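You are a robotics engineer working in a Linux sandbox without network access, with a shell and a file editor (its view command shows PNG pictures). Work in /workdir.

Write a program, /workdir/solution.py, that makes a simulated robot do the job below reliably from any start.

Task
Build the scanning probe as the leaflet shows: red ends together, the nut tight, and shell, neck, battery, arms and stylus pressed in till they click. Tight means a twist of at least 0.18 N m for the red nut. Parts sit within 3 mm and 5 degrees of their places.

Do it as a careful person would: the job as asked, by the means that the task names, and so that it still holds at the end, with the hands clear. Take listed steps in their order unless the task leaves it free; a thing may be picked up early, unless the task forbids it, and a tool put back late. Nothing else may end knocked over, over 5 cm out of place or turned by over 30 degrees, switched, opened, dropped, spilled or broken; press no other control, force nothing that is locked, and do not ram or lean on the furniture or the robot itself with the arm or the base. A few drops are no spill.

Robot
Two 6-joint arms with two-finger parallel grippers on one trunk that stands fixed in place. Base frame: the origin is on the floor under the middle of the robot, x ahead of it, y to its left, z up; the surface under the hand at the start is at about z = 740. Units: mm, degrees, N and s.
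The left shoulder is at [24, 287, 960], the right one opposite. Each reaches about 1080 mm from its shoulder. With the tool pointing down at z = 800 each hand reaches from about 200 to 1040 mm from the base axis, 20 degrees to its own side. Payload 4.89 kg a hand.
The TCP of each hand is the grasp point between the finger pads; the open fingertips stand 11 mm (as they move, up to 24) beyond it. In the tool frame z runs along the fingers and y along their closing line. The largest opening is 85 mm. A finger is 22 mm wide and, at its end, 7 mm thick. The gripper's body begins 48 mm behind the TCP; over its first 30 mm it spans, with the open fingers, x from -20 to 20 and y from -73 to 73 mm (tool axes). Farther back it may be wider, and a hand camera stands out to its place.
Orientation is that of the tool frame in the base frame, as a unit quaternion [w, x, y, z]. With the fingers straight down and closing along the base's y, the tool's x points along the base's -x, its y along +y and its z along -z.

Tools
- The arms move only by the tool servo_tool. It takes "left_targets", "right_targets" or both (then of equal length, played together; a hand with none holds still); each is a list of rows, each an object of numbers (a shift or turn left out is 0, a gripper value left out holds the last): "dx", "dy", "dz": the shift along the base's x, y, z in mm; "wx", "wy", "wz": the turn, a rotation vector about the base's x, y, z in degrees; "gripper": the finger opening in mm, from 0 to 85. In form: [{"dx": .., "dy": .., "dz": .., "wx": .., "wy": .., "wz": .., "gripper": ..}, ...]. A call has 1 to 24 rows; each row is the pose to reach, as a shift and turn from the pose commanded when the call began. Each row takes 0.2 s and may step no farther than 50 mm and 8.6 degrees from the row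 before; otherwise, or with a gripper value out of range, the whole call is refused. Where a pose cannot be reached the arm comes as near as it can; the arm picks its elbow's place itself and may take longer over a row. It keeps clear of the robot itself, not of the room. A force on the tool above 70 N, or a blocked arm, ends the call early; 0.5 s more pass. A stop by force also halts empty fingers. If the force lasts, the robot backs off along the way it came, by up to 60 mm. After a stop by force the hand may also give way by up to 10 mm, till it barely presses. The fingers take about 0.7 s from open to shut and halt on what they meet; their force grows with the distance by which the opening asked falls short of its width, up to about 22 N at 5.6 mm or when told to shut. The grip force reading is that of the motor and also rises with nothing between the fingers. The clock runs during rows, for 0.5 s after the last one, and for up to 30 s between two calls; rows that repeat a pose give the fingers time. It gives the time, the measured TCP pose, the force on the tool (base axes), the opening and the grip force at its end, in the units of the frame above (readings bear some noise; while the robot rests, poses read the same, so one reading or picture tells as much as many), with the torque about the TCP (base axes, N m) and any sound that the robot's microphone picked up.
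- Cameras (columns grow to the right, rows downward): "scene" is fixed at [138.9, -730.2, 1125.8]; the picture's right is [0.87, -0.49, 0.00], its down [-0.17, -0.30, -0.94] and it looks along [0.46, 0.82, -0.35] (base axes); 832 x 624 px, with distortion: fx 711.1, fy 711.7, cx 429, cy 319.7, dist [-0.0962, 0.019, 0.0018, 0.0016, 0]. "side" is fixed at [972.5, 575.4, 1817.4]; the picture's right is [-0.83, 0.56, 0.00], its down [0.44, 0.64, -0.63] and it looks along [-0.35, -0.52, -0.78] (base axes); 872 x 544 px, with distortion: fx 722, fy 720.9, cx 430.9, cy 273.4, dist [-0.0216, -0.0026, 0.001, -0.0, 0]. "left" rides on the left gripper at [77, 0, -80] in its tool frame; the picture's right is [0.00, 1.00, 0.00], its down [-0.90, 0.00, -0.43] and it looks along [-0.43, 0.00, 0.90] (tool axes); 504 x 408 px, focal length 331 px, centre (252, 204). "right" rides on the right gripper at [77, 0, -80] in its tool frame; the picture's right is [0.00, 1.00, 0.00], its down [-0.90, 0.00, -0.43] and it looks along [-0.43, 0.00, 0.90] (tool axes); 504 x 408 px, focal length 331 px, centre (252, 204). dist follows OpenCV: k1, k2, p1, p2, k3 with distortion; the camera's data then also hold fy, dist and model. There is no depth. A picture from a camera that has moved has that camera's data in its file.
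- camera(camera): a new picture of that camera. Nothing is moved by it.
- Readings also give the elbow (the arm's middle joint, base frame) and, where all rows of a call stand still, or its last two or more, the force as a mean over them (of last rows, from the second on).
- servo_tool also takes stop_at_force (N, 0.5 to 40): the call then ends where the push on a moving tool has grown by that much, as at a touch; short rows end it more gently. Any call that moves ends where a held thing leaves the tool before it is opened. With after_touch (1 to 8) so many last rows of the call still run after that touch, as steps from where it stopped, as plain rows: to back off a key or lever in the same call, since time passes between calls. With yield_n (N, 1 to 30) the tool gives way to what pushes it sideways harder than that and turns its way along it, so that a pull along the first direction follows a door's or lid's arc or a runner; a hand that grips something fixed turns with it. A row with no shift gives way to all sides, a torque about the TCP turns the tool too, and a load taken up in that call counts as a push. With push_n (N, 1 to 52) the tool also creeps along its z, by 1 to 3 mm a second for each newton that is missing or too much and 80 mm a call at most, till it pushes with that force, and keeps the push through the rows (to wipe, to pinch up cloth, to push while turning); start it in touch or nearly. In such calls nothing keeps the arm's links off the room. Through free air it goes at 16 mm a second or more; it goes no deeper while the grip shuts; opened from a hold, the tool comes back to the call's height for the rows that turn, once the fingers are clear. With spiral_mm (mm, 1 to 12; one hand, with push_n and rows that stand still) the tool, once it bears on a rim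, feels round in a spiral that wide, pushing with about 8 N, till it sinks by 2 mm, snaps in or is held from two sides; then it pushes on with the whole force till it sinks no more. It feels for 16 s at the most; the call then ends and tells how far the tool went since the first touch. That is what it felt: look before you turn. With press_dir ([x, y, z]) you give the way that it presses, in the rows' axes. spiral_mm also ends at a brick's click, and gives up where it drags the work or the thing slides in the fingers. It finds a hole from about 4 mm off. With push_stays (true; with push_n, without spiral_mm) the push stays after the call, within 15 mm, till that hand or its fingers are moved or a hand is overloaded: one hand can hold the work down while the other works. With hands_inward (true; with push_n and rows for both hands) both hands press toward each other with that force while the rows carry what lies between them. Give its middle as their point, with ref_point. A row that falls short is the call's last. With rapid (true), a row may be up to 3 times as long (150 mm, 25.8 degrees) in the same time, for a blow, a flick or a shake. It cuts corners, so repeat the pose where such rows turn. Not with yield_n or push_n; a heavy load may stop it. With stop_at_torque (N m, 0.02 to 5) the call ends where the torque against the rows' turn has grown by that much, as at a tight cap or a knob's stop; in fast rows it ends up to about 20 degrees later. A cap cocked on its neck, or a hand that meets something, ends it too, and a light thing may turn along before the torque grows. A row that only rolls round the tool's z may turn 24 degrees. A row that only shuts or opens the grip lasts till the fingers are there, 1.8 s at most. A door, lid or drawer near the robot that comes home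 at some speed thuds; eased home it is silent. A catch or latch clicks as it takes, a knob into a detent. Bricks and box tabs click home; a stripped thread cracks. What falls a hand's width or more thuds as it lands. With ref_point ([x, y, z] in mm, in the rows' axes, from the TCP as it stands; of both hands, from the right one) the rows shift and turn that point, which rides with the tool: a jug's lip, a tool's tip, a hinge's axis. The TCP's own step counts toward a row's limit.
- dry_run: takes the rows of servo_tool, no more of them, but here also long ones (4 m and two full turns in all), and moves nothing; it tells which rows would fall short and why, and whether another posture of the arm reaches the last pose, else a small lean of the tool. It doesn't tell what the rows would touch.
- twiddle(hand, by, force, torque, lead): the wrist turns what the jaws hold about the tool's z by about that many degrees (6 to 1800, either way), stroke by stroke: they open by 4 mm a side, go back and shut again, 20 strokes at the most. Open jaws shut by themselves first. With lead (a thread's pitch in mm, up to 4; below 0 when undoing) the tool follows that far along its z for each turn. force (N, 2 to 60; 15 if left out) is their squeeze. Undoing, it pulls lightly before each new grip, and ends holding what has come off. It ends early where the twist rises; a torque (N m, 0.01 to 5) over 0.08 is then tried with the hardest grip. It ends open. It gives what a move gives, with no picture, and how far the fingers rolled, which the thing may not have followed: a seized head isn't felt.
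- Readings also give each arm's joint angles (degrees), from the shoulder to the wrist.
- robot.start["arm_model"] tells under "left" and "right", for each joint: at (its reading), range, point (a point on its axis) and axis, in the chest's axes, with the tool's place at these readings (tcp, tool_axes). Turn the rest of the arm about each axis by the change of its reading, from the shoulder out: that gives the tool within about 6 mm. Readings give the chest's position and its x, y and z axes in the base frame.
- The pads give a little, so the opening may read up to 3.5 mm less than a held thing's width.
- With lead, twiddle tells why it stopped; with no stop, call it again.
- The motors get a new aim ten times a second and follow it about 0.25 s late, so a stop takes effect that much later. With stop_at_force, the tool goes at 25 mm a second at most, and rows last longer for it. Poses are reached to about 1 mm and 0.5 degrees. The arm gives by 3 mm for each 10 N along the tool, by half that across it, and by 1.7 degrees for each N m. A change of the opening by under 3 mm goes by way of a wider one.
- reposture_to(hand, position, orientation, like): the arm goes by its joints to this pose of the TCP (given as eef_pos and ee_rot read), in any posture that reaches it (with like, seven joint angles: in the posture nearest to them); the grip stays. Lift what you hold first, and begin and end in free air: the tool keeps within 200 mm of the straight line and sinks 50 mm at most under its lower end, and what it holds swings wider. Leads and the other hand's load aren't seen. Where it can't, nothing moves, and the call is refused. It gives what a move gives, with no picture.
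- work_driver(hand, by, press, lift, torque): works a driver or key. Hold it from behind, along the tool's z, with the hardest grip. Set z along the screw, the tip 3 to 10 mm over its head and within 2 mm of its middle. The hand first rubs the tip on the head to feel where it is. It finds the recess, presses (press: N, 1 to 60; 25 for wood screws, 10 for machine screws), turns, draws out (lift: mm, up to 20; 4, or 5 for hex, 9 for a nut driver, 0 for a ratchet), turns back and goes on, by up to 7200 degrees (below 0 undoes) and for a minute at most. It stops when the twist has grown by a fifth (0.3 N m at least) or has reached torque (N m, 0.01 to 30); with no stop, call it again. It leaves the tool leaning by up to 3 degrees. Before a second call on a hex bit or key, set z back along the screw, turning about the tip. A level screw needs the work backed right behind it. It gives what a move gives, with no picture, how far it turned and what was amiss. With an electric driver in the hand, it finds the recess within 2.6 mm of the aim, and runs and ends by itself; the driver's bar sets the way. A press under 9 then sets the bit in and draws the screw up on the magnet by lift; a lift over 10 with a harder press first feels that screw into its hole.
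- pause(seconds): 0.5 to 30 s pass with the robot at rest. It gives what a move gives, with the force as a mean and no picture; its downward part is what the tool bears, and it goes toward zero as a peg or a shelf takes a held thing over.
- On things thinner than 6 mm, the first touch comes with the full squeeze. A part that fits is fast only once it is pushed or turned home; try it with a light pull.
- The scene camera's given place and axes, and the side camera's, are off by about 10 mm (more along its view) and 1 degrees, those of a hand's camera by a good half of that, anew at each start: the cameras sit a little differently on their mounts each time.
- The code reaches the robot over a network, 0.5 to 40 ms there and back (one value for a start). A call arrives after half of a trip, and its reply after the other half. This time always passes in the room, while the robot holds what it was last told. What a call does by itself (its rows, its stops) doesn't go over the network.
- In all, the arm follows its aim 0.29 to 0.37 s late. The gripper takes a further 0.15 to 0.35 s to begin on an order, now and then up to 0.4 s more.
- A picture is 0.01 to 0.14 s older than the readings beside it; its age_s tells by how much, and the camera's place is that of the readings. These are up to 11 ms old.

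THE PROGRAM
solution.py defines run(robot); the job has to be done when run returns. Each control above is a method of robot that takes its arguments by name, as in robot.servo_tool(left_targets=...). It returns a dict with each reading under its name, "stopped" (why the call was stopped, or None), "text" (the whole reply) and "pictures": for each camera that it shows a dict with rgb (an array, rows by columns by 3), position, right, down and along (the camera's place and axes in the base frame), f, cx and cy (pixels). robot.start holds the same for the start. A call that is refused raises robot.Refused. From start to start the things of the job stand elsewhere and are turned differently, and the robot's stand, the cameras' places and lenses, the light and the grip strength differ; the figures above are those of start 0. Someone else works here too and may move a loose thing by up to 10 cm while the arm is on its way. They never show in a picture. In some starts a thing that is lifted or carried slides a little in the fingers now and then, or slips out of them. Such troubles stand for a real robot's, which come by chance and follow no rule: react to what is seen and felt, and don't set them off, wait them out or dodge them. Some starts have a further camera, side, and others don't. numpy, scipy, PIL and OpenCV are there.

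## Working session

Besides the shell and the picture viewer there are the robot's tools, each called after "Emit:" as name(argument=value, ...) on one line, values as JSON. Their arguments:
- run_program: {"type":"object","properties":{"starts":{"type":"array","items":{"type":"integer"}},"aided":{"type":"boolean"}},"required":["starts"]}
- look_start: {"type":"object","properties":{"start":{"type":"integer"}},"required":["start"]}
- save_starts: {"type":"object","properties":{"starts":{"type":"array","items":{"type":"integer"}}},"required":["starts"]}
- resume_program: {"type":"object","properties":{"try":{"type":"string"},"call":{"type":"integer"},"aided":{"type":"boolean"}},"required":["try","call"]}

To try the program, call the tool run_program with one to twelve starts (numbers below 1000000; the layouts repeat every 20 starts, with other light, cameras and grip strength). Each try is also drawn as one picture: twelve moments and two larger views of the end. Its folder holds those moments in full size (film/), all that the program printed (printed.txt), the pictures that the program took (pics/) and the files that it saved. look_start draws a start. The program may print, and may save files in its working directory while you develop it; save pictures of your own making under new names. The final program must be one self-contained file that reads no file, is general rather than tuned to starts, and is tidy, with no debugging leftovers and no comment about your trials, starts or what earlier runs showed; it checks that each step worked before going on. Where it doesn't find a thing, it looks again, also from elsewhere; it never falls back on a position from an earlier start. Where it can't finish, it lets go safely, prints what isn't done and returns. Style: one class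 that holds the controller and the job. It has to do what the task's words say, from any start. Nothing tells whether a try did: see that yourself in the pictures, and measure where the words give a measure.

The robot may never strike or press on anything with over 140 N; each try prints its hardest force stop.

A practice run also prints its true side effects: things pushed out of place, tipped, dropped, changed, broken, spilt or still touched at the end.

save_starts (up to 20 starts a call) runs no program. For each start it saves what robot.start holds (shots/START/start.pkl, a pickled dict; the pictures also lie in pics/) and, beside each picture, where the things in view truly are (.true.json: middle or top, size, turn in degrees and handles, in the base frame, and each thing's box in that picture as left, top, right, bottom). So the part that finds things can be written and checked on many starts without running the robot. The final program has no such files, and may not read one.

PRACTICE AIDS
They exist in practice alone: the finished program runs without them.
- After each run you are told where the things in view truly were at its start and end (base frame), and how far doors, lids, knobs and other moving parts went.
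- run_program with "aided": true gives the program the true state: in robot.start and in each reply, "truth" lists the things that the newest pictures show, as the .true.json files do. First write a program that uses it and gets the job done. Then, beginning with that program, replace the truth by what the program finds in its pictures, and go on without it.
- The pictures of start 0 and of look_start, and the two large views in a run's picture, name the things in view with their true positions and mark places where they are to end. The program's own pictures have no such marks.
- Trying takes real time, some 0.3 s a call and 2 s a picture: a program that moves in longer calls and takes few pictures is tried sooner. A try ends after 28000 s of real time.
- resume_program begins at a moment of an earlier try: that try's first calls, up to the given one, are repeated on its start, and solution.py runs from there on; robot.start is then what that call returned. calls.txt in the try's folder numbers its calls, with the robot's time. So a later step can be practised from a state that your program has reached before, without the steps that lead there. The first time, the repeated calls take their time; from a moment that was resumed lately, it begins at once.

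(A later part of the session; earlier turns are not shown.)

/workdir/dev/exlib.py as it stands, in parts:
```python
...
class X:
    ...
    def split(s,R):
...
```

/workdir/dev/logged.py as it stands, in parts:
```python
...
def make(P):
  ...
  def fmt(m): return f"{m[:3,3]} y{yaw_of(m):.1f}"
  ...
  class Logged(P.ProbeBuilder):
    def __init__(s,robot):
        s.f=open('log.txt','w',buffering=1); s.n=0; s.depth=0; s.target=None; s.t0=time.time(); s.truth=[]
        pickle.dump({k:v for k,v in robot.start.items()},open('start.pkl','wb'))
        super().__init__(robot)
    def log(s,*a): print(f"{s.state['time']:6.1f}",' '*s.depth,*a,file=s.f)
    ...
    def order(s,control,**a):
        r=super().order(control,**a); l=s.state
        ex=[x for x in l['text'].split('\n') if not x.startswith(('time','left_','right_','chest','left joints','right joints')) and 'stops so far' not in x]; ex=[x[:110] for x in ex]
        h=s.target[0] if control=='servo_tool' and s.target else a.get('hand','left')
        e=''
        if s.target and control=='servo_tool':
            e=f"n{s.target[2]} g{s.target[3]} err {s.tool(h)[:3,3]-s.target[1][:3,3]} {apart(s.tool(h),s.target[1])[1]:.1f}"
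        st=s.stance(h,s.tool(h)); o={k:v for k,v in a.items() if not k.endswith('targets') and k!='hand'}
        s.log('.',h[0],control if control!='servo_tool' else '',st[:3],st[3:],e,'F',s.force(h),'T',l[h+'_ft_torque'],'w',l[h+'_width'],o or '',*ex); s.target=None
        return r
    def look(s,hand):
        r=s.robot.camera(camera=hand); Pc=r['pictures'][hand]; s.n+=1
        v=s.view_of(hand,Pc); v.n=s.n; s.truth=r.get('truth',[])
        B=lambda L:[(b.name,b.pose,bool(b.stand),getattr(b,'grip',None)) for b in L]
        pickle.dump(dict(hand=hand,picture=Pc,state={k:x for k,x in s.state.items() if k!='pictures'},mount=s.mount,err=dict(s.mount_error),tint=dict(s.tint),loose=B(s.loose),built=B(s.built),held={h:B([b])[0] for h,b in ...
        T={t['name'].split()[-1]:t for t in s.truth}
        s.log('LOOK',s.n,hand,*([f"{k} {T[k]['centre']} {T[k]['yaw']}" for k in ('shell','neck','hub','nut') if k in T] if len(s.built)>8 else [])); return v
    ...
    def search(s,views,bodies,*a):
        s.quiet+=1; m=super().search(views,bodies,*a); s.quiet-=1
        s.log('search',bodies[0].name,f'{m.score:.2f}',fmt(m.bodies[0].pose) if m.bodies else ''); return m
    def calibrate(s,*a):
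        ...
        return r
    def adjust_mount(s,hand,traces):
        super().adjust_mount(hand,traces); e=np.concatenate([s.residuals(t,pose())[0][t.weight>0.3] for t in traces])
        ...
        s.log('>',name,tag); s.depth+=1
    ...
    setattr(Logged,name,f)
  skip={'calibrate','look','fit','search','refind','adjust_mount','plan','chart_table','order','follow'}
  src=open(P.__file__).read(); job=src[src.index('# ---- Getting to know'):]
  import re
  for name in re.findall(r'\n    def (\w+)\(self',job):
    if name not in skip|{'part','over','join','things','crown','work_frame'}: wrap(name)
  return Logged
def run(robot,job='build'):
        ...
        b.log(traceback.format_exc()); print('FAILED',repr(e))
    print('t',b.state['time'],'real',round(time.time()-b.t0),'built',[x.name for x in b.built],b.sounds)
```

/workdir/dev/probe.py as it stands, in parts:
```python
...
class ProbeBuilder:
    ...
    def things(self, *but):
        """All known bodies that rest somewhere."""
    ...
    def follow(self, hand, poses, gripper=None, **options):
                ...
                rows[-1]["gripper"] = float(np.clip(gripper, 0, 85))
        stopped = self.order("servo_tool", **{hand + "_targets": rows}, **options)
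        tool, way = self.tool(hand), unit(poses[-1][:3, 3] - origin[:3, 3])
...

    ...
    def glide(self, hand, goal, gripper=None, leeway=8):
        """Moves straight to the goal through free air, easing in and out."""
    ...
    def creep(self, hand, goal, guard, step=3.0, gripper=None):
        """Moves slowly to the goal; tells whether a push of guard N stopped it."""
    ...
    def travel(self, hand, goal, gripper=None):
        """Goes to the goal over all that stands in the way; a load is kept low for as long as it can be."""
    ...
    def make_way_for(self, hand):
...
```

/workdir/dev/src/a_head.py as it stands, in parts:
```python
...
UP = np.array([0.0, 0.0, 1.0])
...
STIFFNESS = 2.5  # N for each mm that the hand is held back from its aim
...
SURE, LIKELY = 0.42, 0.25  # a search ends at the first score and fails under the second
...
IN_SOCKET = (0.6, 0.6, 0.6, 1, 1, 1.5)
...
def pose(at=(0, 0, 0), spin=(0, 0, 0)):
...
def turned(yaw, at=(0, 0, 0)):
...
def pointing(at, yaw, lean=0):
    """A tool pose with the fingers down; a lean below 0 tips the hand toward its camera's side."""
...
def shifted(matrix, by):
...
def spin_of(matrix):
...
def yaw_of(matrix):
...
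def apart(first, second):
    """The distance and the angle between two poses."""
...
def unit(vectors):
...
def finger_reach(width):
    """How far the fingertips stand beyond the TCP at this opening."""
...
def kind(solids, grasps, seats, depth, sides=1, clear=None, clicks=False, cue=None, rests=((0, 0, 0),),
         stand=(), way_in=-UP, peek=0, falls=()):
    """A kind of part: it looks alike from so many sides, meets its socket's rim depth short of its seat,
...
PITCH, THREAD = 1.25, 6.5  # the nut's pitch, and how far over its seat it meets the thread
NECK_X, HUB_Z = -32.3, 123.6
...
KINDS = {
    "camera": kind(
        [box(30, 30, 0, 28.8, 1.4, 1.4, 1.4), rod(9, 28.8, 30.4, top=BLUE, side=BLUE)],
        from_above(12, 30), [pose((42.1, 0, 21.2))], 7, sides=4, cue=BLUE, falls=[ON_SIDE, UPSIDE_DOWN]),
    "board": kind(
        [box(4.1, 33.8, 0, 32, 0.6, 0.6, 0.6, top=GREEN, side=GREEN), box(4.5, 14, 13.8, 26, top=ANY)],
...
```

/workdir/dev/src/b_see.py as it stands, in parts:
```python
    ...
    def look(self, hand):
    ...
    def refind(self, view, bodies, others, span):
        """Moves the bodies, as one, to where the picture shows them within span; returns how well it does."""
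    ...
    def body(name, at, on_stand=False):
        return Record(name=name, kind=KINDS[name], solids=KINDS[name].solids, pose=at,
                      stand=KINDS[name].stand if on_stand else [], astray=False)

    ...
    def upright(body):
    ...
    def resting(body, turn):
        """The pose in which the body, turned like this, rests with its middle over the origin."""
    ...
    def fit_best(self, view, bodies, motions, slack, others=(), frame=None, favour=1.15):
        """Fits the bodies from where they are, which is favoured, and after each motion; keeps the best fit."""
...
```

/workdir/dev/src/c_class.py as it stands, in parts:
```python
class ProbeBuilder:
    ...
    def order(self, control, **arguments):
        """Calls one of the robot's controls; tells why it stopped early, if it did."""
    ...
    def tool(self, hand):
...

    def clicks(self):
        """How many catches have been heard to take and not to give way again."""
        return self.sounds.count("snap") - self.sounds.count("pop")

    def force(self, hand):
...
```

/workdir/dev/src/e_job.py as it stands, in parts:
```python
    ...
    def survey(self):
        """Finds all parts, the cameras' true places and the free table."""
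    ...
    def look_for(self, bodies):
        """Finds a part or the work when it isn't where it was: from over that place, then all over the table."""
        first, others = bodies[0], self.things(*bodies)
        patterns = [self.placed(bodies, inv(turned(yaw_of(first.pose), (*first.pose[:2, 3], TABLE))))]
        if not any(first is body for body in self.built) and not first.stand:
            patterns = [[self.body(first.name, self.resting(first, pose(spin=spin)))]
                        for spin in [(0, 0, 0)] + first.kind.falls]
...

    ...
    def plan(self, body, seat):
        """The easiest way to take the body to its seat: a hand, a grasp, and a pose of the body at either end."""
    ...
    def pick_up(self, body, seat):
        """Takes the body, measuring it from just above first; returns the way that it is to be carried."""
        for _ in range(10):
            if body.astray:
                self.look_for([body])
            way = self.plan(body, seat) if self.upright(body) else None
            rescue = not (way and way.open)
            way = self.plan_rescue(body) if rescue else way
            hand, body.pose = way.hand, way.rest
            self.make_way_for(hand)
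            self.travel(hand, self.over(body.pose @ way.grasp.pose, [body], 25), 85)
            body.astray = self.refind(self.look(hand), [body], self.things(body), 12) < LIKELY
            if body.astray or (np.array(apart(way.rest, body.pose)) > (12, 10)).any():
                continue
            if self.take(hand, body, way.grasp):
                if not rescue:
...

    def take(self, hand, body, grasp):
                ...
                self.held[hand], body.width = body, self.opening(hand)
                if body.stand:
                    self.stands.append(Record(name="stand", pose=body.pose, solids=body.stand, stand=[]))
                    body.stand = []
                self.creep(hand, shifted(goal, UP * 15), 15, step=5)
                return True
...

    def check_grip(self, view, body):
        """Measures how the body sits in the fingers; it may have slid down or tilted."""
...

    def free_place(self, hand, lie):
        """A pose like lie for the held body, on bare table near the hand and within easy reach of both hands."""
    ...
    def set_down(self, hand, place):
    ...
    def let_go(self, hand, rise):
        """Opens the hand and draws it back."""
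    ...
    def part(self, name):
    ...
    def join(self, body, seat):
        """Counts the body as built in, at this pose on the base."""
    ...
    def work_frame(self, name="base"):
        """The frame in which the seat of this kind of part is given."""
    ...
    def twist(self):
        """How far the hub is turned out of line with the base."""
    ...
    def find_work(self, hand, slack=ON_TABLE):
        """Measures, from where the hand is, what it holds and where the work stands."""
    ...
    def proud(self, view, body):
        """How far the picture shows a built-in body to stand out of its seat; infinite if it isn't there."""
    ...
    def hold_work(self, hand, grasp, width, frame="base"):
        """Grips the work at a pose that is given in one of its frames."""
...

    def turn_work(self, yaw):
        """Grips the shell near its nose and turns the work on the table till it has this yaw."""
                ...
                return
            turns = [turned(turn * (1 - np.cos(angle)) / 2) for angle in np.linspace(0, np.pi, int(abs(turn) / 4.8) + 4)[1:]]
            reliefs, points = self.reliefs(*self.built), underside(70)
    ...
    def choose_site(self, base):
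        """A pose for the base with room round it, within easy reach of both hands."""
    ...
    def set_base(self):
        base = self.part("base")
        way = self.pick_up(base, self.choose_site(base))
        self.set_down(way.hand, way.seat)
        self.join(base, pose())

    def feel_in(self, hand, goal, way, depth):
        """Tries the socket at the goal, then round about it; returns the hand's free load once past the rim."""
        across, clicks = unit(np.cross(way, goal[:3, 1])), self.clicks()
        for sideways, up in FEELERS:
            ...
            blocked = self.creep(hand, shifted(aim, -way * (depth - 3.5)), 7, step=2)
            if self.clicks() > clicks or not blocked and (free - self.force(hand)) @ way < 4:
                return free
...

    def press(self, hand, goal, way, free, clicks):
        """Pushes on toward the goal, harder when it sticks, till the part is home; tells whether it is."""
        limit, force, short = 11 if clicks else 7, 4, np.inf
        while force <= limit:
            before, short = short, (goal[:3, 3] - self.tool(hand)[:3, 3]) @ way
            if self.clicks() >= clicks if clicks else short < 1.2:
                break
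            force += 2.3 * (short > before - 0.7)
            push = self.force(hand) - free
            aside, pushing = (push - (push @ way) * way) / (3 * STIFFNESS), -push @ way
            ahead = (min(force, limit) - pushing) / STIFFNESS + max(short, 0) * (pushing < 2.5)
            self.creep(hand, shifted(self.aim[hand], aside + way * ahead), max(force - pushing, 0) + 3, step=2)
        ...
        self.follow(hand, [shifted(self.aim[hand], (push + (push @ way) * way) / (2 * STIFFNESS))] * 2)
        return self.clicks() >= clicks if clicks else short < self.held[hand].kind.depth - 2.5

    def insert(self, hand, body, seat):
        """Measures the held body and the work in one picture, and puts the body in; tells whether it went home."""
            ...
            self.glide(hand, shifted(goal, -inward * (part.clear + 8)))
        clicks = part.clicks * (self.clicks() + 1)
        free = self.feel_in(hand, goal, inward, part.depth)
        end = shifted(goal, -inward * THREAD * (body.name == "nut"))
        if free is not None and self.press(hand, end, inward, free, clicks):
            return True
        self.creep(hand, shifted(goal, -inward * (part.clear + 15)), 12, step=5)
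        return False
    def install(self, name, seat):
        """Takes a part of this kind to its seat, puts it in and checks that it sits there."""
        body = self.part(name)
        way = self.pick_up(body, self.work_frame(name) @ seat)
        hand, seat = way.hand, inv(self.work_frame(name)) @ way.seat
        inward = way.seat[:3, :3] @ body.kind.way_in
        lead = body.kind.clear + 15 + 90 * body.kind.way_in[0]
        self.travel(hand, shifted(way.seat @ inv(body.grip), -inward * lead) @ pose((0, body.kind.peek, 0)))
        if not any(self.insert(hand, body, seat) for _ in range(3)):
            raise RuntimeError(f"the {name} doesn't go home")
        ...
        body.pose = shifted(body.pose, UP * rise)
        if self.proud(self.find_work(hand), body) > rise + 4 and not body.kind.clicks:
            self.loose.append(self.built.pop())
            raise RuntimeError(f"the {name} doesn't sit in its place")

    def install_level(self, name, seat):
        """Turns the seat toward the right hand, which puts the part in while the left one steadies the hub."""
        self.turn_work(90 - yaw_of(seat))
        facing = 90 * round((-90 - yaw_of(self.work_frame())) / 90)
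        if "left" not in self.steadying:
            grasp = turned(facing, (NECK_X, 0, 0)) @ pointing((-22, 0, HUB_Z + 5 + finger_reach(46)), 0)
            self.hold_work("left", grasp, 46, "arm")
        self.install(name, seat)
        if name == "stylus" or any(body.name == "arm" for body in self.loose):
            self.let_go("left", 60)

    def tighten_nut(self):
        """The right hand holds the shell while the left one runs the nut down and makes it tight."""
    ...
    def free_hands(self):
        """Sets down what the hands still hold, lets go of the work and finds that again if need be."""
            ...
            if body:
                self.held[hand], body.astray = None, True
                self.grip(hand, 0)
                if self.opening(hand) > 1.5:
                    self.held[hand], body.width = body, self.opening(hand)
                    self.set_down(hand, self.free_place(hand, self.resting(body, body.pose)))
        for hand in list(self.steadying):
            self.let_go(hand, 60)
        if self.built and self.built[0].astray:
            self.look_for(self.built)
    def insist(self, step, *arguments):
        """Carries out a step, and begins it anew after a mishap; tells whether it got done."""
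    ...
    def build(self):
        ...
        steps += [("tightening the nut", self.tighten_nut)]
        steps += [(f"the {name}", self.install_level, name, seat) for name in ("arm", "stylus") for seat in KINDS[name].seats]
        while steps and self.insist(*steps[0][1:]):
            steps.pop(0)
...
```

```bash
cd /workdir/dev; cat > sub.py <<'E'
def sub(path, pairs):
    s=open(path).read()
    for a,b in pairs:
        assert s.count(a)==1,(path,a,s.count(a))
        s=s.replace(a,b)
    open(path,'w').write(s)
E
python3 - <<'E'
from sub import sub
sub('src/b_see.py',[("stand=KINDS[name].stand if on_stand else [], astray=False)","stand=KINDS[name].stand if on_stand else [], astray=False, haunts=[])")])
sub('src/c_class.py',[('''    def clicks(self):
        """How many catches have been heard to take and not to give way again."""
        return self.sounds.count("snap") - self.sounds.count("pop")
''','''    def snaps(self):
        return self.sounds.count("snap")
''')])
sub('src/e_job.py',[
("""        first, others = bodies[0], self.things(*bodies)
        patterns =""","""        first, others = bodies[0], self.things(*bodies)
        self.release_work()
        patterns ="""),
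("""        if not any(first is body for body in self.built) and not first.stand:
""","""        if not any(first is body for body in self.built):
            self.leave_stand(first)
"""),
("""            if body.astray:
                self.look_for([body])
            way = self.plan(body, seat) if self.upright(body) else None
            rescue = not (way and way.open)
            way = self.plan_rescue(body) if rescue else way
""","""            if body.astray and body.haunts:
                body.pose = body.haunts.pop()
            elif body.astray:
                self.look_for([body])
            way = self.plan(body, seat) if self.upright(body) else None
            rescue = not (way and way.open)
            if rescue:
                self.release_work()
                way = self.plan_rescue(body)
"""),
("""            body.astray = self.refind(self.look(hand), [body], self.things(body), 12) < LIKELY
            if body.astray or (np.array(apart(way.rest, body.pose)) > (12, 10)).any():
                continue
""","""            view, others = self.look(hand), self.things(body)
            if self.built and apart(body.pose, seat)[0] < 12:
                body.astray = self.fit_best(view, [body], [pose(UP * rise) for rise in (3, 6, 9)], IN_SOCKET, others) < SURE
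            else:
                body.astray = self.refind(view, [body], others, 12) < LIKELY
            if body.astray or (np.array(apart(way.rest, body.pose)) > (12, 10)).any():
                continue
            body.haunts = [body.pose] + [seat] * (bool(self.built) and not body.kind.way_in[0])
"""),
("""                if body.stand:
                    self.stands.append(Record(name="stand", pose=body.pose, solids=body.stand, stand=[]))
                    body.stand = []
""","""                self.leave_stand(body)
"""),
("""    def check_grip(self, view, body):""",'''    def leave_stand(self, body):
        if body.stand:
            self.stands.append(Record(name="stand", pose=body.pose, solids=body.stand, stand=[]))
            body.stand = []

    def check_grip(self, view, body):'''),
("""    def turn_work(self, yaw):""",'''    def release_work(self):
        for hand in sorted(self.steadying):
            self.let_go(hand, 60)

    def steady_hub(self):
        """Has the left hand hold the hub, leaving the side toward the right hand free."""
        if "left" not in self.steadying:
            facing = 90 * round((-90 - yaw_of(self.work_frame())) / 90)
            grasp = turned(facing, (NECK_X, 0, 0)) @ pointing((-22, 0, HUB_Z + 5 + finger_reach(46)), 0)
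            self.hold_work("left", grasp, 46, "arm")

    def turn_work(self, yaw):'''),
("""        base = self.part("base")
        way = self.pick_up(base, self.choose_site(base))
        self.set_down(way.hand, way.seat)
        self.join(base, pose())
""","""        if not self.built:
            base = self.part("base")
            way = self.pick_up(base, self.choose_site(base))
            self.set_down(way.hand, way.seat)
            self.join(base, pose())
            self.find_work(way.hand)
"""),
("across, clicks = unit(np.cross(way, goal[:3, 1])), self.clicks()","across, snaps = unit(np.cross(way, goal[:3, 1])), self.snaps()"),
("if self.clicks() > clicks or not blocked","if self.snaps() > snaps or not blocked"),
("""    def press(self, hand, goal, way, free, clicks):
        \"\"\"Pushes on toward the goal, harder when it sticks, till the part is home; tells whether it is.\"\"\"
        limit, force, short = 11 if clicks else 7, 4, np.inf
        while force <= limit:
            before, short = short, (goal[:3, 3] - self.tool(hand)[:3, 3]) @ way
            if self.clicks() >= clicks if clicks else short < 1.2:
                break
            force += 2.3 * (short > before - 0.7)
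            push""","""    def press(self, hand, goal, way, free, snaps):
        \"\"\"Pushes on, harder when it sticks, till so many snaps have been heard or, with none due, to the goal.\"\"\"
        force, short = 4, np.inf
        for _ in range(12):
            before, short = short, (goal[:3, 3] - self.tool(hand)[:3, 3]) @ way
            force += 2.3 * (short > before - 0.7)
            if (self.snaps() >= snaps or force > 11) if snaps else (short < 1.2 or force > 7):
                break
            push"""),
("ahead = (min(force, limit) - pushing) / STIFFNESS","ahead = (force - pushing) / STIFFNESS"),
("""        return self.clicks() >= clicks if clicks else short < self.held[hand].kind.depth - 2.5
""","""        return short
"""),
("""        clicks = part.clicks * (self.clicks() + 1)
        free = self.feel_in(hand, goal, inward, part.depth)
        end = shifted(goal, -inward * THREAD * (body.name == "nut"))
        if free is not None and self.press(hand, end, inward, free, clicks):
            return True
""","""        snaps = part.clicks * (self.snaps() + 1)
        free = self.feel_in(hand, goal, inward, part.depth)
        if free is not None:
            rise = THREAD * (body.name == "nut")
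            short = self.press(hand, shifted(goal, -inward * rise), inward, free, snaps)
            if self.snaps() >= snaps if snaps else short + rise < part.depth - 2.5:
                return True
"""),
("""        body = self.part(name)
        way = self.pick_up(body, self.work_frame(name) @ seat)
""","""        if any(body.name == name and apart(body.seat, seat)[0] < 1 for body in self.built):
            return
        body, level = self.part(name), KINDS[name].way_in[0]
        if level:
            self.turn_work(90 - yaw_of(seat))
            if not body.astray:
                self.steady_hub()
        else:
            self.release_work()
        way = self.pick_up(body, self.work_frame(name) @ seat)
"""),
("""        inward = way.seat[:3, :3] @ body.kind.way_in
        lead = body.kind.clear + 15 + 90 * body.kind.way_in[0]
        self.travel(hand, shifted(way.seat @ inv(body.grip), -inward * lead) @ pose((0, body.kind.peek, 0)))
""","""        if level:
            self.steady_hub()
        lead = pose(-body.kind.way_in * (body.kind.clear + 15 + 90 * level))
        self.travel(hand, self.work_frame(name) @ seat @ lead @ inv(body.grip) @ pose((0, body.kind.peek, 0)))
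"""),
("""        if self.proud(self.find_work(hand), body) > rise + 4 and not body.kind.clicks:
            self.loose.append(self.built.pop())
            raise RuntimeError(f"the {name} doesn't sit in its place")

    def install_level(self, name, seat):
        \"\"\"Turns the seat toward the right hand, which puts the part in while the left one steadies the hub.\"\"\"
        self.turn_work(90 - yaw_of(seat))
        facing = 90 * round((-90 - yaw_of(self.work_frame())) / 90)
        if "left" not in self.steadying:
            grasp = turned(facing, (NECK_X, 0, 0)) @ pointing((-22, 0, HUB_Z + 5 + finger_reach(46)), 0)
            self.hold_work("left", grasp, 46, "arm")
        self.install(name, seat)
        if name == "stylus" or any(body.name == "arm" for body in self.loose):
            self.let_go("left", 60)
""","""        view = self.find_work(hand)
        if not body.kind.clicks and self.proud(view, body) > rise + 4:
            self.loose.append(self.built.pop())
            body.astray = True
            raise RuntimeError(f"the {name} doesn't sit in its place")
"""),
("""        else:
            self.release_work()
        way =""","""        way ="""),
("""            turns = [turned(turn * (1""","""            self.release_work()
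            turns = [turned(turn * (1"""),
("""        self.let_go("left", 60)
        self.let_go("right", 70)
""","""        self.release_work()
"""),
("""        for hand in list(self.steadying):
            self.let_go(hand, 60)
        if self.built""","""        self.release_work()
        if self.built"""),
("""                self.held[hand], body.astray = None, True
""","""                self.held[hand], body.astray = None, True
                body.haunts = [place for place in body.haunts if norm(place[:2, 3] - body.pose[:2, 3]) < 120]
"""),
("""                    self.set_down(hand, self.free_place(hand, self.resting(body, body.pose)))
""","""                    self.set_down(hand, self.free_place(hand, self.resting(body, body.pose)))
                    body.haunts = []
"""),
("""        steps += [(f"the {name}", self.install_level, name, seat) for name in ("arm", "stylus") for seat in KINDS[name].seats]
""","""        steps += [(f"the {name}", self.install, name, seat) for name in ("arm", "stylus") for seat in KINDS[name].seats]
"""),
])
sub('logged.py',[
("skip|{'part','over','join','things','crown','work_frame'}","skip|{'part','over','join','things','crown','work_frame','off_table','twist','leave_stand','release_work','steady_hub','insist'}"),
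("    def adjust_mount(s,hand,traces):","""    def fit_best(s,view,bodies,*a,**k):
        b0=bodies[0].pose; s.quiet+=1; r=super().fit_best(view,bodies,*a,**k); s.quiet-=1
        if not s.quiet: s.log('fit',getattr(view,'n',0),bodies[0].name,len(bodies),f'{r:.2f}',fmt(bodies[0].pose),'d',bodies[0].pose[:3,3]-b0[:3,3],spin_of(inv(b0)@bodies[0].pose))
        return r
    def plan_rescue(s,body):
        w=super().plan_rescue(body); s.log('rescue',body.name,w.hand,f'{w.ease:.1f}',fmt(w.rest),'up',w.rest[2,:3],'->',w.lie[2,:3]); return w
    def adjust_mount(s,hand,traces):"""),
("skip={'calibrate',","skip={'plan_rescue','calibrate',"),
("fmt(m.bodies[0].pose) if m.bodies else '')","*((fmt(m.bodies[0].pose),'up',m.bodies[0].pose[2,:3]) if m.bodies else ()))"),
("        T={t['name']","""        for t in s.truth:
            nm=t['name']; c=np.array(t['centre']); old=s.seen.setdefault(nm,[])
            if not any(np.linalg.norm(c-o)<4 for o in old):
                if old and len(s.built)<9 and (nm!='target arm' or len(old)>3) or t.get('tilt',0)>5: s.log('TRUTH',nm,c,t['yaw'],'tilt',t.get('tilt'))
                old.append(c)
        T={t['name']"""),
("s.truth=[]\n","s.truth=[]; s.seen={}\n"),
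("'built',[x.name for x in b.built],b.sounds)","'built',len(b.built),{x:b.sounds.count(x) for x in set(b.sounds)},'twist',round(float(b.twist()),1))"),
])
E
sh mk.sh; python3 -c "import probe"; cat > exp1.py <<'E'
import numpy as np,os,traceback
def drops(names,seed):
  def job(b,P):
    rng=np.random.default_rng(seed); b.survey()
    for name in names:
        body=b.part(name); seat=P.turned(0,(500,0,800))
        try:
            way=b.pick_up(body,seat); hand=way.hand
            place=b.free_place(hand,b.resting(body,body.pose)); goal=P.shifted(place@P.inv(body.grip),P.UP*rng.uniform(40,150))
            d=rng.normal(size=3)*(1,1,0); d/=np.linalg.norm(d)
            b.travel(hand,P.shifted(goal,-d*70))
            tilt=P.pose(spin=(0,rng.choice([0,25,40]),0)); b.glide(hand,b.aim[hand]@tilt); s=b.aim[hand]
            b.held[hand]=None; b.log('DROP',name,'height',round(goal[2,3]-(place@P.inv(body.grip))[2,3]))
            rows=[dict(dx=float(d[0]*x),dy=float(d[1]*x),gripper=float(body.width+12)) for x in (15,45,80,110,130,135,135)]
            b.order('servo_tool',**{hand+'_targets':rows}); b.aim[hand]=b.tool(hand); body.pose=place; body.astray=True; body.haunts=[]
            b.order('pause',seconds=2.0)
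            way=b.pick_up(body,seat)
            b.set_down(way.hand,b.free_place(way.hand,b.resting(body,body.pose))); b.log('OK',name); b.look(way.hand)
        except Exception as e:
            b.log('FAIL',name,traceback.format_exc()[-400:]); print('FAIL',name,e)
            try: b.free_hands()
            except Exception as e: b.log('FAIL2',repr(e))
  return job
def pops(b,P):
    b.survey(); b.set_base()
    for n in ('shell',): b.insist(b.install,n,P.KINDS[n].seats[0])
    def push(x,z,forces):
        b.make_way_for('left'); top=b.work_frame()@P.pointing((x,0,z+24),90)
        b.travel('left',P.shifted(top,P.UP*25),0); b.creep('left',P.shifted(top,P.UP*1),5)
        for f in forces:
            b.log('PUSH',x,f); b.creep('left',P.shifted(top,-P.UP*f/2.5),35,step=1)
        b.glide('left',P.shifted(top,P.UP*40))
    push(-5,60,(5,10,15,20,25)); push(-5,60,(5,))
    push(66,60,(5,8,11,14,17,20)); push(-5,60,(3,6))
    for n in ('neck','battery'): b.insist(b.install,n,P.KINDS[n].seats[0])
    push(35,86.4,(5,8,11,14,17,20,25)); push(35,86.4,(3,6,9)); push(-32.3,160,(3,6,9,12,15,18,22)); push(35,86.4,(3,6,9)); push(-32.3,160,(3,6,9))
def job(b,P):
    n=int(os.getcwd().split('start')[-1]) if 'start' in os.getcwd() else -1; print(os.getcwd())
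    A=['laser','camera','board','battery','nut','neck','arm','stylus','hub','shell']
    {130:pops,131:drops(A,1),132:drops(A[::-1],2),133:drops(A[4:]+A[:4],3)}[n](b,P)
E
cat > ../solution.py <<'E'
import sys; sys.path.insert(0,'/workdir/dev')
import logged,exp1
def run(robot): logged.run(robot,exp1.job)
E
grep -l getcwd /workdir/runs/*/solution.py; grep -h "File" /workdir/runs/012_start124/log.txt | head -3
```

```text
  File "/workdir/dev/logged.py", line 75, in run
  File "/workdir/dev/logged.py", line 59, in f
  File "/workdir/runs/012_start124/probe_used.py", line 1046, in build
```

Emit:
run_program(starts=[130,131,132,133], aided=true)

```text
start 130: the program ran to its end; ended at 362 s after 183 calls; force stops 0; side effects: none; picture: runs/013_start130/film.png
truly, at the start (base frame, mm): scanner base middle [652.0, 155.0, 755.0], turned 21.0 degrees; laser module middle [528.0, 172.0, 755.0], turned -77.0 degrees; camera module middle [537.0, -150.0, 755.0], turned -146.0 degrees; circuit board middle [540.0, 252.0, 759.0], turned -90.0 degrees; target hub middle [604.0, -16.0, 751.0], turned -36.0 degrees; scanner shell middle [714.0, 5.0, 765.0], turned 93.0 degrees; scanner neck middle [437.0, -77.0, 790.0], turned 43.0 degrees; grey battery middle [489.0, 55.0, 753.0], turned 121.0 degrees; red nut middle [469.0, -359.0, 748.0], turned 166.0 degrees; probe stylus middle [534.0, -286.0, 764.0], turned -90.0 degrees; target arm middle [652.0, -105.0, 763.0], turned -90.0 degrees; target arm middle [652.0, -155.0, 763.0], turned -90.0 degrees; target arm middle [652.0, -206.0, 763.0], turned -90.0 degrees; target arm middle [652.0, -256.0, 763.0], turned -90.0 degrees; module carton middle [850.0, -420.0, 770.0], turned -95.0 degrees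; battery carton middle [830.0, 430.0, 770.0], turned -84.0 degrees
truly, at the end (base frame, mm): scanner base middle [420.0, 202.0, 755.0], turned -90.0 degrees; laser module middle [528.0, 172.0, 755.0], turned -77.0 degrees; camera module middle [537.0, -150.0, 755.0], turned -146.0 degrees; circuit board middle [540.0, 252.0, 759.0], turned -90.0 degrees; target hub middle [604.0, -16.0, 751.0], turned -36.0 degrees; scanner shell middle [420.0, 194.0, 781.0], turned -90.0 degrees; scanner neck middle [420.0, 234.0, 849.0], turned 90.0 degrees; grey battery middle [420.0, 167.0, 812.0], turned -90.0 degrees; red nut middle [469.0, -359.0, 748.0], turned 166.0 degrees; probe stylus middle [534.0, -286.0, 764.0], turned -90.0 degrees; target arm middle [652.0, -105.0, 763.0], turned -90.0 degrees; target arm middle [652.0, -155.0, 763.0], turned -90.0 degrees; target arm middle [652.0, -206.0, 763.0], turned -90.0 degrees; target arm middle [652.0, -256.0, 763.0], turned -90.0 degrees
/workdir/runs/013_start130
t 362.0 real 412 built 4 {'snap': 3, 'pop': 1} twist 0.0

start 131: the program ran to its end; ended at 808 s after 381 calls; force stops 0; side effects: none; picture: runs/013_start131/film.png
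truly, at the start (base frame, mm): scanner base middle [444.0, 26.0, 755.0], turned 45.0 degrees; laser module middle [692.0, 82.0, 755.0], turned 73.0 degrees; camera module middle [551.0, 101.0, 755.0], turned -76.0 degrees; circuit board middle [540.0, 252.0, 759.0], turned -90.0 degrees; target hub middle [555.0, 16.0, 751.0], turned 0.0 degrees; scanner shell middle [666.0, 310.0, 765.0], turned 30.0 degrees; scanner neck middle [385.0, -177.0, 790.0], turned -120.0 degrees; grey battery middle [635.0, 74.0, 753.0], turned -72.0 degrees; red nut middle [736.0, -4.0, 748.0], turned 11.0 degrees; probe stylus middle [534.0, -286.0, 764.0], turned -90.0 degrees; target arm middle [652.0, -104.0, 763.0], turned -90.0 degrees; target arm middle [652.0, -154.0, 763.0], turned -90.0 degrees; target arm middle [652.0, -206.0, 763.0], turned -90.0 degrees; target arm middle [652.0, -256.0, 763.0], turned -90.0 degrees
truly, at the end (base frame, mm): scanner base middle [444.0, 26.0, 755.0], turned 45.0 degrees; laser module middle [490.0, -90.0, 755.0], turned 68.0 degrees; camera module middle [370.0, 120.0, 755.0], turned 144.0 degrees; circuit board middle [464.0, 178.0, 755.0], turned -91.0 degrees; target hub middle [581.0, 1.0, 751.0], turned -70.0 degrees; scanner shell middle [703.0, 90.0, 765.0], turned -25.0 degrees; scanner neck middle [355.0, -135.0, 790.0], turned -67.0 degrees; grey battery middle [429.0, 284.0, 753.0], turned 8.0 degrees; red nut middle [682.0, 0.0, 748.0], turned 11.0 degrees; probe stylus middle [430.0, -269.0, 748.0], turned -90.0 degrees; target arm middle [516.0, 220.0, 749.0], turned 98.0 degrees; target arm middle [652.0, -154.0, 763.0], turned -90.0 degrees; target arm middle [652.0, -206.0, 763.0], turned -90.0 degrees; target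 arm middle [652.0, -256.0, 763.0], turned -90.0 degrees; scanner leaflet middle [912.0, 10.0, 873.0], turned -92.0 degrees; battery carton middle [830.0, 430.0, 770.0], turned -84.0 degrees
/workdir/runs/013_start131
FAIL camera the right hand can't reach [417. 183. 795.]
FAIL board the board has slipped
FAIL nut the right hand can't reach [799.  -2. 830.]
FAIL arm the right hand can't reach [ 660.  164. 1050.]
FAIL stylus the right hand can't reach [ 373. -291.  894.]
t 808.3 real 836 built 0 {'thud': 6} twist 0.0

start 132: the program ran to its end; ended at 816 s after 405 calls; force stops 0; side effects: none; picture: runs/013_start132/film.png
truly, at the start (base frame, mm): scanner base middle [651.0, 115.0, 755.0], turned -99.0 degrees; laser module middle [516.0, 122.0, 755.0], turned -96.0 degrees; camera module middle [457.0, 412.0, 755.0], turned 64.0 degrees; circuit board middle [590.0, 352.0, 759.0], turned -90.0 degrees; target hub middle [467.0, -165.0, 751.0], turned 94.0 degrees; scanner shell middle [702.0, 337.0, 765.0], turned 99.0 degrees; scanner neck middle [794.0, 249.0, 790.0], turned 46.0 degrees; grey battery middle [387.0, 192.0, 753.0], turned 178.0 degrees; red nut middle [538.0, 210.0, 748.0], turned 62.0 degrees; probe stylus middle [584.0, -186.0, 764.0], turned -90.0 degrees; target arm middle [702.0, -5.0, 763.0], turned -90.0 degrees; target arm middle [702.0, -55.0, 763.0], turned -90.0 degrees; target arm middle [702.0, -106.0, 763.0], turned -90.0 degrees; target arm middle [702.0, -156.0, 763.0], turned -90.0 degrees; module carton middle [900.0, -320.0, 770.0], turned -95.0 degrees
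truly, at the end (base frame, mm): scanner base middle [651.0, 115.0, 755.0], turned -99.0 degrees; laser module middle [504.0, 92.0, 755.0], turned -148.0 degrees; camera module middle [505.0, -135.0, 755.0], turned 100.0 degrees; circuit board middle [371.0, 164.0, 756.0], turned -110.0 degrees; target hub middle [445.0, -225.0, 751.0], turned -177.0 degrees; scanner shell middle [434.0, -5.0, 765.0], turned -42.0 degrees; scanner neck middle [569.0, 220.0, 754.0], turned 86.0 degrees; grey battery middle [309.0, 275.0, 753.0], turned -53.0 degrees; red nut middle [433.0, 285.0, 748.0], turned 138.0 degrees; probe stylus middle [370.0, -125.0, 748.0], turned -67.0 degrees; target arm middle [578.0, -30.0, 749.0], turned -174.0 degrees; target arm middle [702.0, -55.0, 763.0], turned -90.0 degrees; target arm middle [702.0, -106.0, 763.0], turned -90.0 degrees; target arm middle [702.0, -156.0, 763.0], turned -90.0 degrees; scanner leaflet middle [938.0, 194.0, 873.0], turned -93.0 degrees
/workdir/runs/013_start132
FAIL neck the neck can't be picked up
FAIL battery the right hand can't reach [309. 277. 807.]
FAIL camera the left hand can't reach [ 582. -121.  793.]
FAIL laser the right hand can't reach [507. 169. 808.]
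t 815.8 real 851 built 0 {'thud': 8} twist 0.0

start 133: the program ran to its end; ended at 689 s after 328 calls; force stops 0; side effects: none; picture: runs/013_start133/film.png
truly, at the start (base frame, mm): scanner base middle [682.0, -48.0, 755.0], turned -93.0 degrees; laser module middle [603.0, -119.0, 755.0], turned -67.0 degrees; camera module middle [561.0, -58.0, 755.0], turned 170.0 degrees; circuit board middle [640.0, 202.0, 759.0], turned -90.0 degrees; target hub middle [658.0, -192.0, 751.0], turned -163.0 degrees; scanner shell middle [785.0, 153.0, 765.0], turned -95.0 degrees; scanner neck middle [671.0, 94.0, 790.0], turned -148.0 degrees; grey battery middle [773.0, -55.0, 753.0], turned -56.0 degrees; red nut middle [836.0, -171.0, 748.0], turned -129.0 degrees; probe stylus middle [634.0, -336.0, 764.0], turned -90.0 degrees; target arm middle [752.0, -154.0, 763.0], turned -90.0 degrees; target arm middle [752.0, -204.0, 763.0], turned -90.0 degrees; target arm middle [752.0, -256.0, 763.0], turned -90.0 degrees; target arm middle [752.0, -306.0, 763.0], turned -90.0 degrees; module carton middle [950.0, -470.0, 770.0], turned -95.0 degrees
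truly, at the end (base frame, mm): scanner base middle [682.0, -48.0, 755.0], turned -93.0 degrees; laser module middle [606.0, -243.0, 755.0], turned 71.0 degrees; camera module middle [502.0, -13.0, 755.0], turned 174.0 degrees; circuit board middle [597.0, -12.0, 742.0], turned 25.0 degrees; target hub middle [445.0, -120.0, 751.0], turned 118.0 degrees; scanner shell middle [475.0, 120.0, 765.0], turned -25.0 degrees; scanner neck middle [671.0, 104.0, 790.0], turned -115.0 degrees; grey battery middle [580.0, -60.0, 753.0], turned 22.0 degrees; red nut middle [566.0, -226.0, 748.0], turned 158.0 degrees; probe stylus middle [388.0, -544.0, 748.0], turned 82.0 degrees; target arm middle [740.0, -155.0, 764.0], turned -91.0 degrees; target arm middle [752.0, -204.0, 763.0], turned -90.0 degrees; target arm middle [752.0, -256.0, 763.0], turned -90.0 degrees; target arm middle [752.0, -306.0, 763.0], turned -90.0 degrees; scanner leaflet middle [1001.0, -11.0, 873.0], turned -82.0 degrees
/workdir/runs/013_start133
FAIL arm the right hand was stopped: stopped in row 4 (right hand): the held thing left the tool; the commanded pose is now the measured one
FAIL laser the laser can't be found
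FAIL camera the left hand can't reach [575. -50. 793.]
FAIL board the right hand can't reach [375.  47. 783.]
t 688.9 real 772 built 0 {'thud': 4} twist 0.0
```

```bash
cd /workdir; grep -A1 "PUSH" runs/013_start130/log.txt | grep -v "^--" | paste - - | sed 's/ \+/ /g' | cut -d' ' -f3-5,9-12,24-60 | cut -c1-170; grep -n "press\b\|snap\|feel_in" -A0 runs/013_start130/log.txt | cut -c1-200
```

```text
PUSH -5 5	 [421.7 204.5 823.2] [-0. [ 0.2 -2.6 4.1] T [0.01, -0.02, -0.05] w 0.0 {'stop_at_force': 35}
PUSH -5 10	 [421.4 204.4 822.8] [-0.1 [ 3.2 -3.8 6.7] T [-0.03, -0.07, -0.04] w 0.0 {'stop_at_force': 35}
PUSH -5 15	 [421.5 204.3 822.7] [-0. [-0.1 -1.5 10.8] T [0.01, 0.02, -0.04] w 0.0 {'stop_at_force': 35}
PUSH -5 20	 [421.5 204.4 822.7] [-0.1 [-3.5 -3.3 19.2] T [0.01, 0.1, -0.04] w 0.0 {'stop_at_force': 35}
PUSH -5 25	 [421.5 204.4 822.7] [-0.1 [-4.6 -3. 24.7] T [0.01, 0.16, -0.01] w 0.0 {'stop_at_force': 35}
PUSH -5 5	 [421.6 206.4 825. ] 0.2 F [-1.9 0.4 8.1] T [0.08, 0.06, -0.02] w 0.0 {'stop_at_force': 35}
PUSH 66 5	 [422.3 133.4 823.2] [-0.1 F [-1.3 -2.8 5.9] T [-0.04, 0.04, 0.03] w 0.0 {'stop_at_force': 35}
PUSH 66 8	 [422.3 133.4 823.2] [-0.1 F [-1.2 -3.5 7.1] T [-0.03, 0.07, 0.03] w 0.0 {'stop_at_force': 35}
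PUSH 66 11	 [422.3 133.3 823.1] [ F [-2.3 0.7 10. ] T [0.06, 0.07, 0.02] w 0.0 {'stop_at_force': 35}
PUSH 66 14	 [422.3 133.4 823.1] [ F [-3. -1.9 14.8] T [0.03, 0.14, 0.05] w 0.0 {'stop_at_force': 35}
PUSH 66 17	 [422.4 133.4 823.1] [ F [-3.9 -2.2 17.9] T [0.06, 0.15, 0.04] w 0.0 {'stop_at_force': 35}
PUSH 66 20	 [422.4 133.4 823. ] ] 0.2 F [-4.2 -2.1 20.1] T [0.04, 0.18, 0.06] w 0.0 {'stop_at_force': 35}
PUSH -5 3	 [420.1 205.3 823.2] [ F [ 0.3 -0.1 -0.2] T [-0.01, 0.01, 0.01] w 0.0 {'stop_at_force': 35}
PUSH -5 6	 [420.9 205.2 823. ] [-1.4 -1.5 2.9] T [-0.04, 0.0, 0.01] w 0.0 {'stop_at_force': 35}
PUSH 35 5	 [421.1 167.9 849.2] [ [0. 0.7 1.5] T [-0.01, 0.02, -0.02] w 0.3 {'stop_at_force': 35}
PUSH 35 8	 [421.1 167.9 849.1] [ [-0.3 0.8 5.4] T [0.04, 0.04, -0.01] w 0.3 {'stop_at_force': 35}
PUSH 35 11	 [421.1 167.9 849.1] [ [-1.3 1.1 8.5] T [0.05, 0.06, 0.03] w 0.3 {'stop_at_force': 35}
PUSH 35 14	 [421.1 167.8 849.1] [ [-1.1 4. 13.2] T [0.08, 0.13, -0.01] w 0.3 {'stop_at_force': 35}
PUSH 35 17	 [421.1 167.7 849.1] [ [-0.8 3.6 13.7] T [0.05, 0.07, 0.02] w 0.3 {'stop_at_force': 35}
PUSH 35 20	 [421.1 167.7 849. ] F [-3.7 2.5 19.3] T [0.02, 0.15, 0.04] w 0.3 {'stop_at_force': 35} heard: pop
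PUSH 35 25	 [421.1 167.5 848.9] [ [-3.3 4.6 24.4] T [0.13, 0.18, 0.02] w 0.3 {'stop_at_force': 35}
PUSH 35 3	 [420.8 167.3 849.9] [ [-0.1 0.2 0.3] T [0.02, 0.01, 0.01] w 0.3 {'stop_at_force': 35}
PUSH 35 6	 [421.1 167.2 849.3] [ [-0.8 0.3 2.6] T [0.0, 0.06, 0.01] w 0.3 {'stop_at_force': 35}
PUSH 35 9	 [421.1 167.2 849.2] [ [-1.1 1. 5.3] T [0.04, 0.04, 0.02] w 0.3 {'stop_at_force': 35}
PUSH -32.3 3	 [420.9 234.1 923.3] [ F [0.4 0. 0.1] T [0.0, 0.0, -0.02] w 0.3 {'stop_at_force': 35}
PUSH -32.3 6	 [420.8 234.2 923. ] F [ 0.4 -0.5 2.2] T [0.01, -0.05, 0.01] w 0.3 {'stop_at_force': 35}
PUSH -32.3 9	 [420.9 234.2 923. ] F [-0.1 -0.1 5.4] T [-0.02, 0.05, -0.03] w 0.3 {'stop_at_force': 35}
PUSH -32.3 12	 [421. 234.1 922.9] [-0. [-1.1 -0.1 8.3] T [0.0, 0.04, 0.04] w 0.3 {'stop_at_force': 35}
PUSH -32.3 15	 [421. 234.1 922.9] [-0. [-1.9 0.2 10.9] T [0.01, 0.04, 0.02] w 0.3 {'stop_at_force': 35}
PUSH -32.3 18	 [421.1 234.2 922.9] [-0. [-2.3 0.4 16. ] T [0.0, 0.07, -0.02] w 0.3 {'stop_at_force': 35}
PUSH -32.3 22	 [421.3 234.1 922.9] [-0. [-3. 0.9 18.8] T [-0.02, 0.09, -0.01] w 0.3 {'stop_at_force': 35}
PUSH 35 3	 [422.1 166.3 849.1] [ F [0.2 0. 0.2] T [-0.01, 0.01, -0.02] w 0.3 {'stop_at_force': 35}
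PUSH 35 6	 [421.6 166.7 848.9] [-0.1 [ 1.4 -1.1 2.1] T [-0.01, -0.01, 0.03] w 0.3 {'stop_at_force': 35}
PUSH 35 9	 [421.6 166.8 848.8] [ 0.0 F [-0.1 -0.2 5.6] T [-0.01, -0.01, 0.03] w 0.3 {'stop_at_force': 35}
PUSH -32.3 3	 [420.8 234.2 923.4] [ F [-0. -0.1 0.1] T [0.0, 0.03, -0.02] w 0.3 {'stop_at_force': 35}
PUSH -32.3 6	 [420.9 234.3 922.8] [ F [-0.3 0.2 1.3] T [0.0, 0.04, 0.01] w 0.3 {'stop_at_force': 35}
PUSH -32.3 9	 [420.9 234.3 922.8] [-0. [-0.4 0.4 5.5] T [0.03, 0.04, -0.02] w 0.3 {'stop_at_force': 35}
119: 151.7    > feel_in left 5.3
--
124: 159.8    > press left 1
125: 161.3     . l  [420.5 201.  791.9] [ 0.   0.2 90. ] n4 gNone err [-1.  -0.3  1.3] 0.2 F [-1.4  0.3  3.3] T [0.12, -0.03, 0.04] w 56.0 {'stop_at_force': np.float64(6.179999769748036)} heard: snap
--
127: 162.3    < press 0.15
--
206: 237.5    > feel_in left 7.5
--
209: 241.5    > press left 2
--
212: 245.8     . l  [420.4 234.5 889.8] [-0.1  0.1  0.2] n3 gNone err [-0.7  0.2  1.3] 0.3 F [-0.2  0.1  3.1] T [-0.04, 0.03, 0.05] w 11.0 {'stop_at_force': np.float64(5.850018448408583)} heard: snap
--
214: 246.9    < press -0.35
--
247: 272.0    > feel_in left 6
--
252: 279.6    > press left 3
253: 281.1     . l  [420.  168.  832.3] [ 0.2  0.  89.8] n4 gNone err [0.1 0.3 0.8] 0.3 F [1.2 1.2 0.5] T [0.03, 0.03, -0.04] w 34.0 {'stop_at_force': np.float64(6.350107216144831)} heard: snap
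--
255: 282.1    < press -0.12
```

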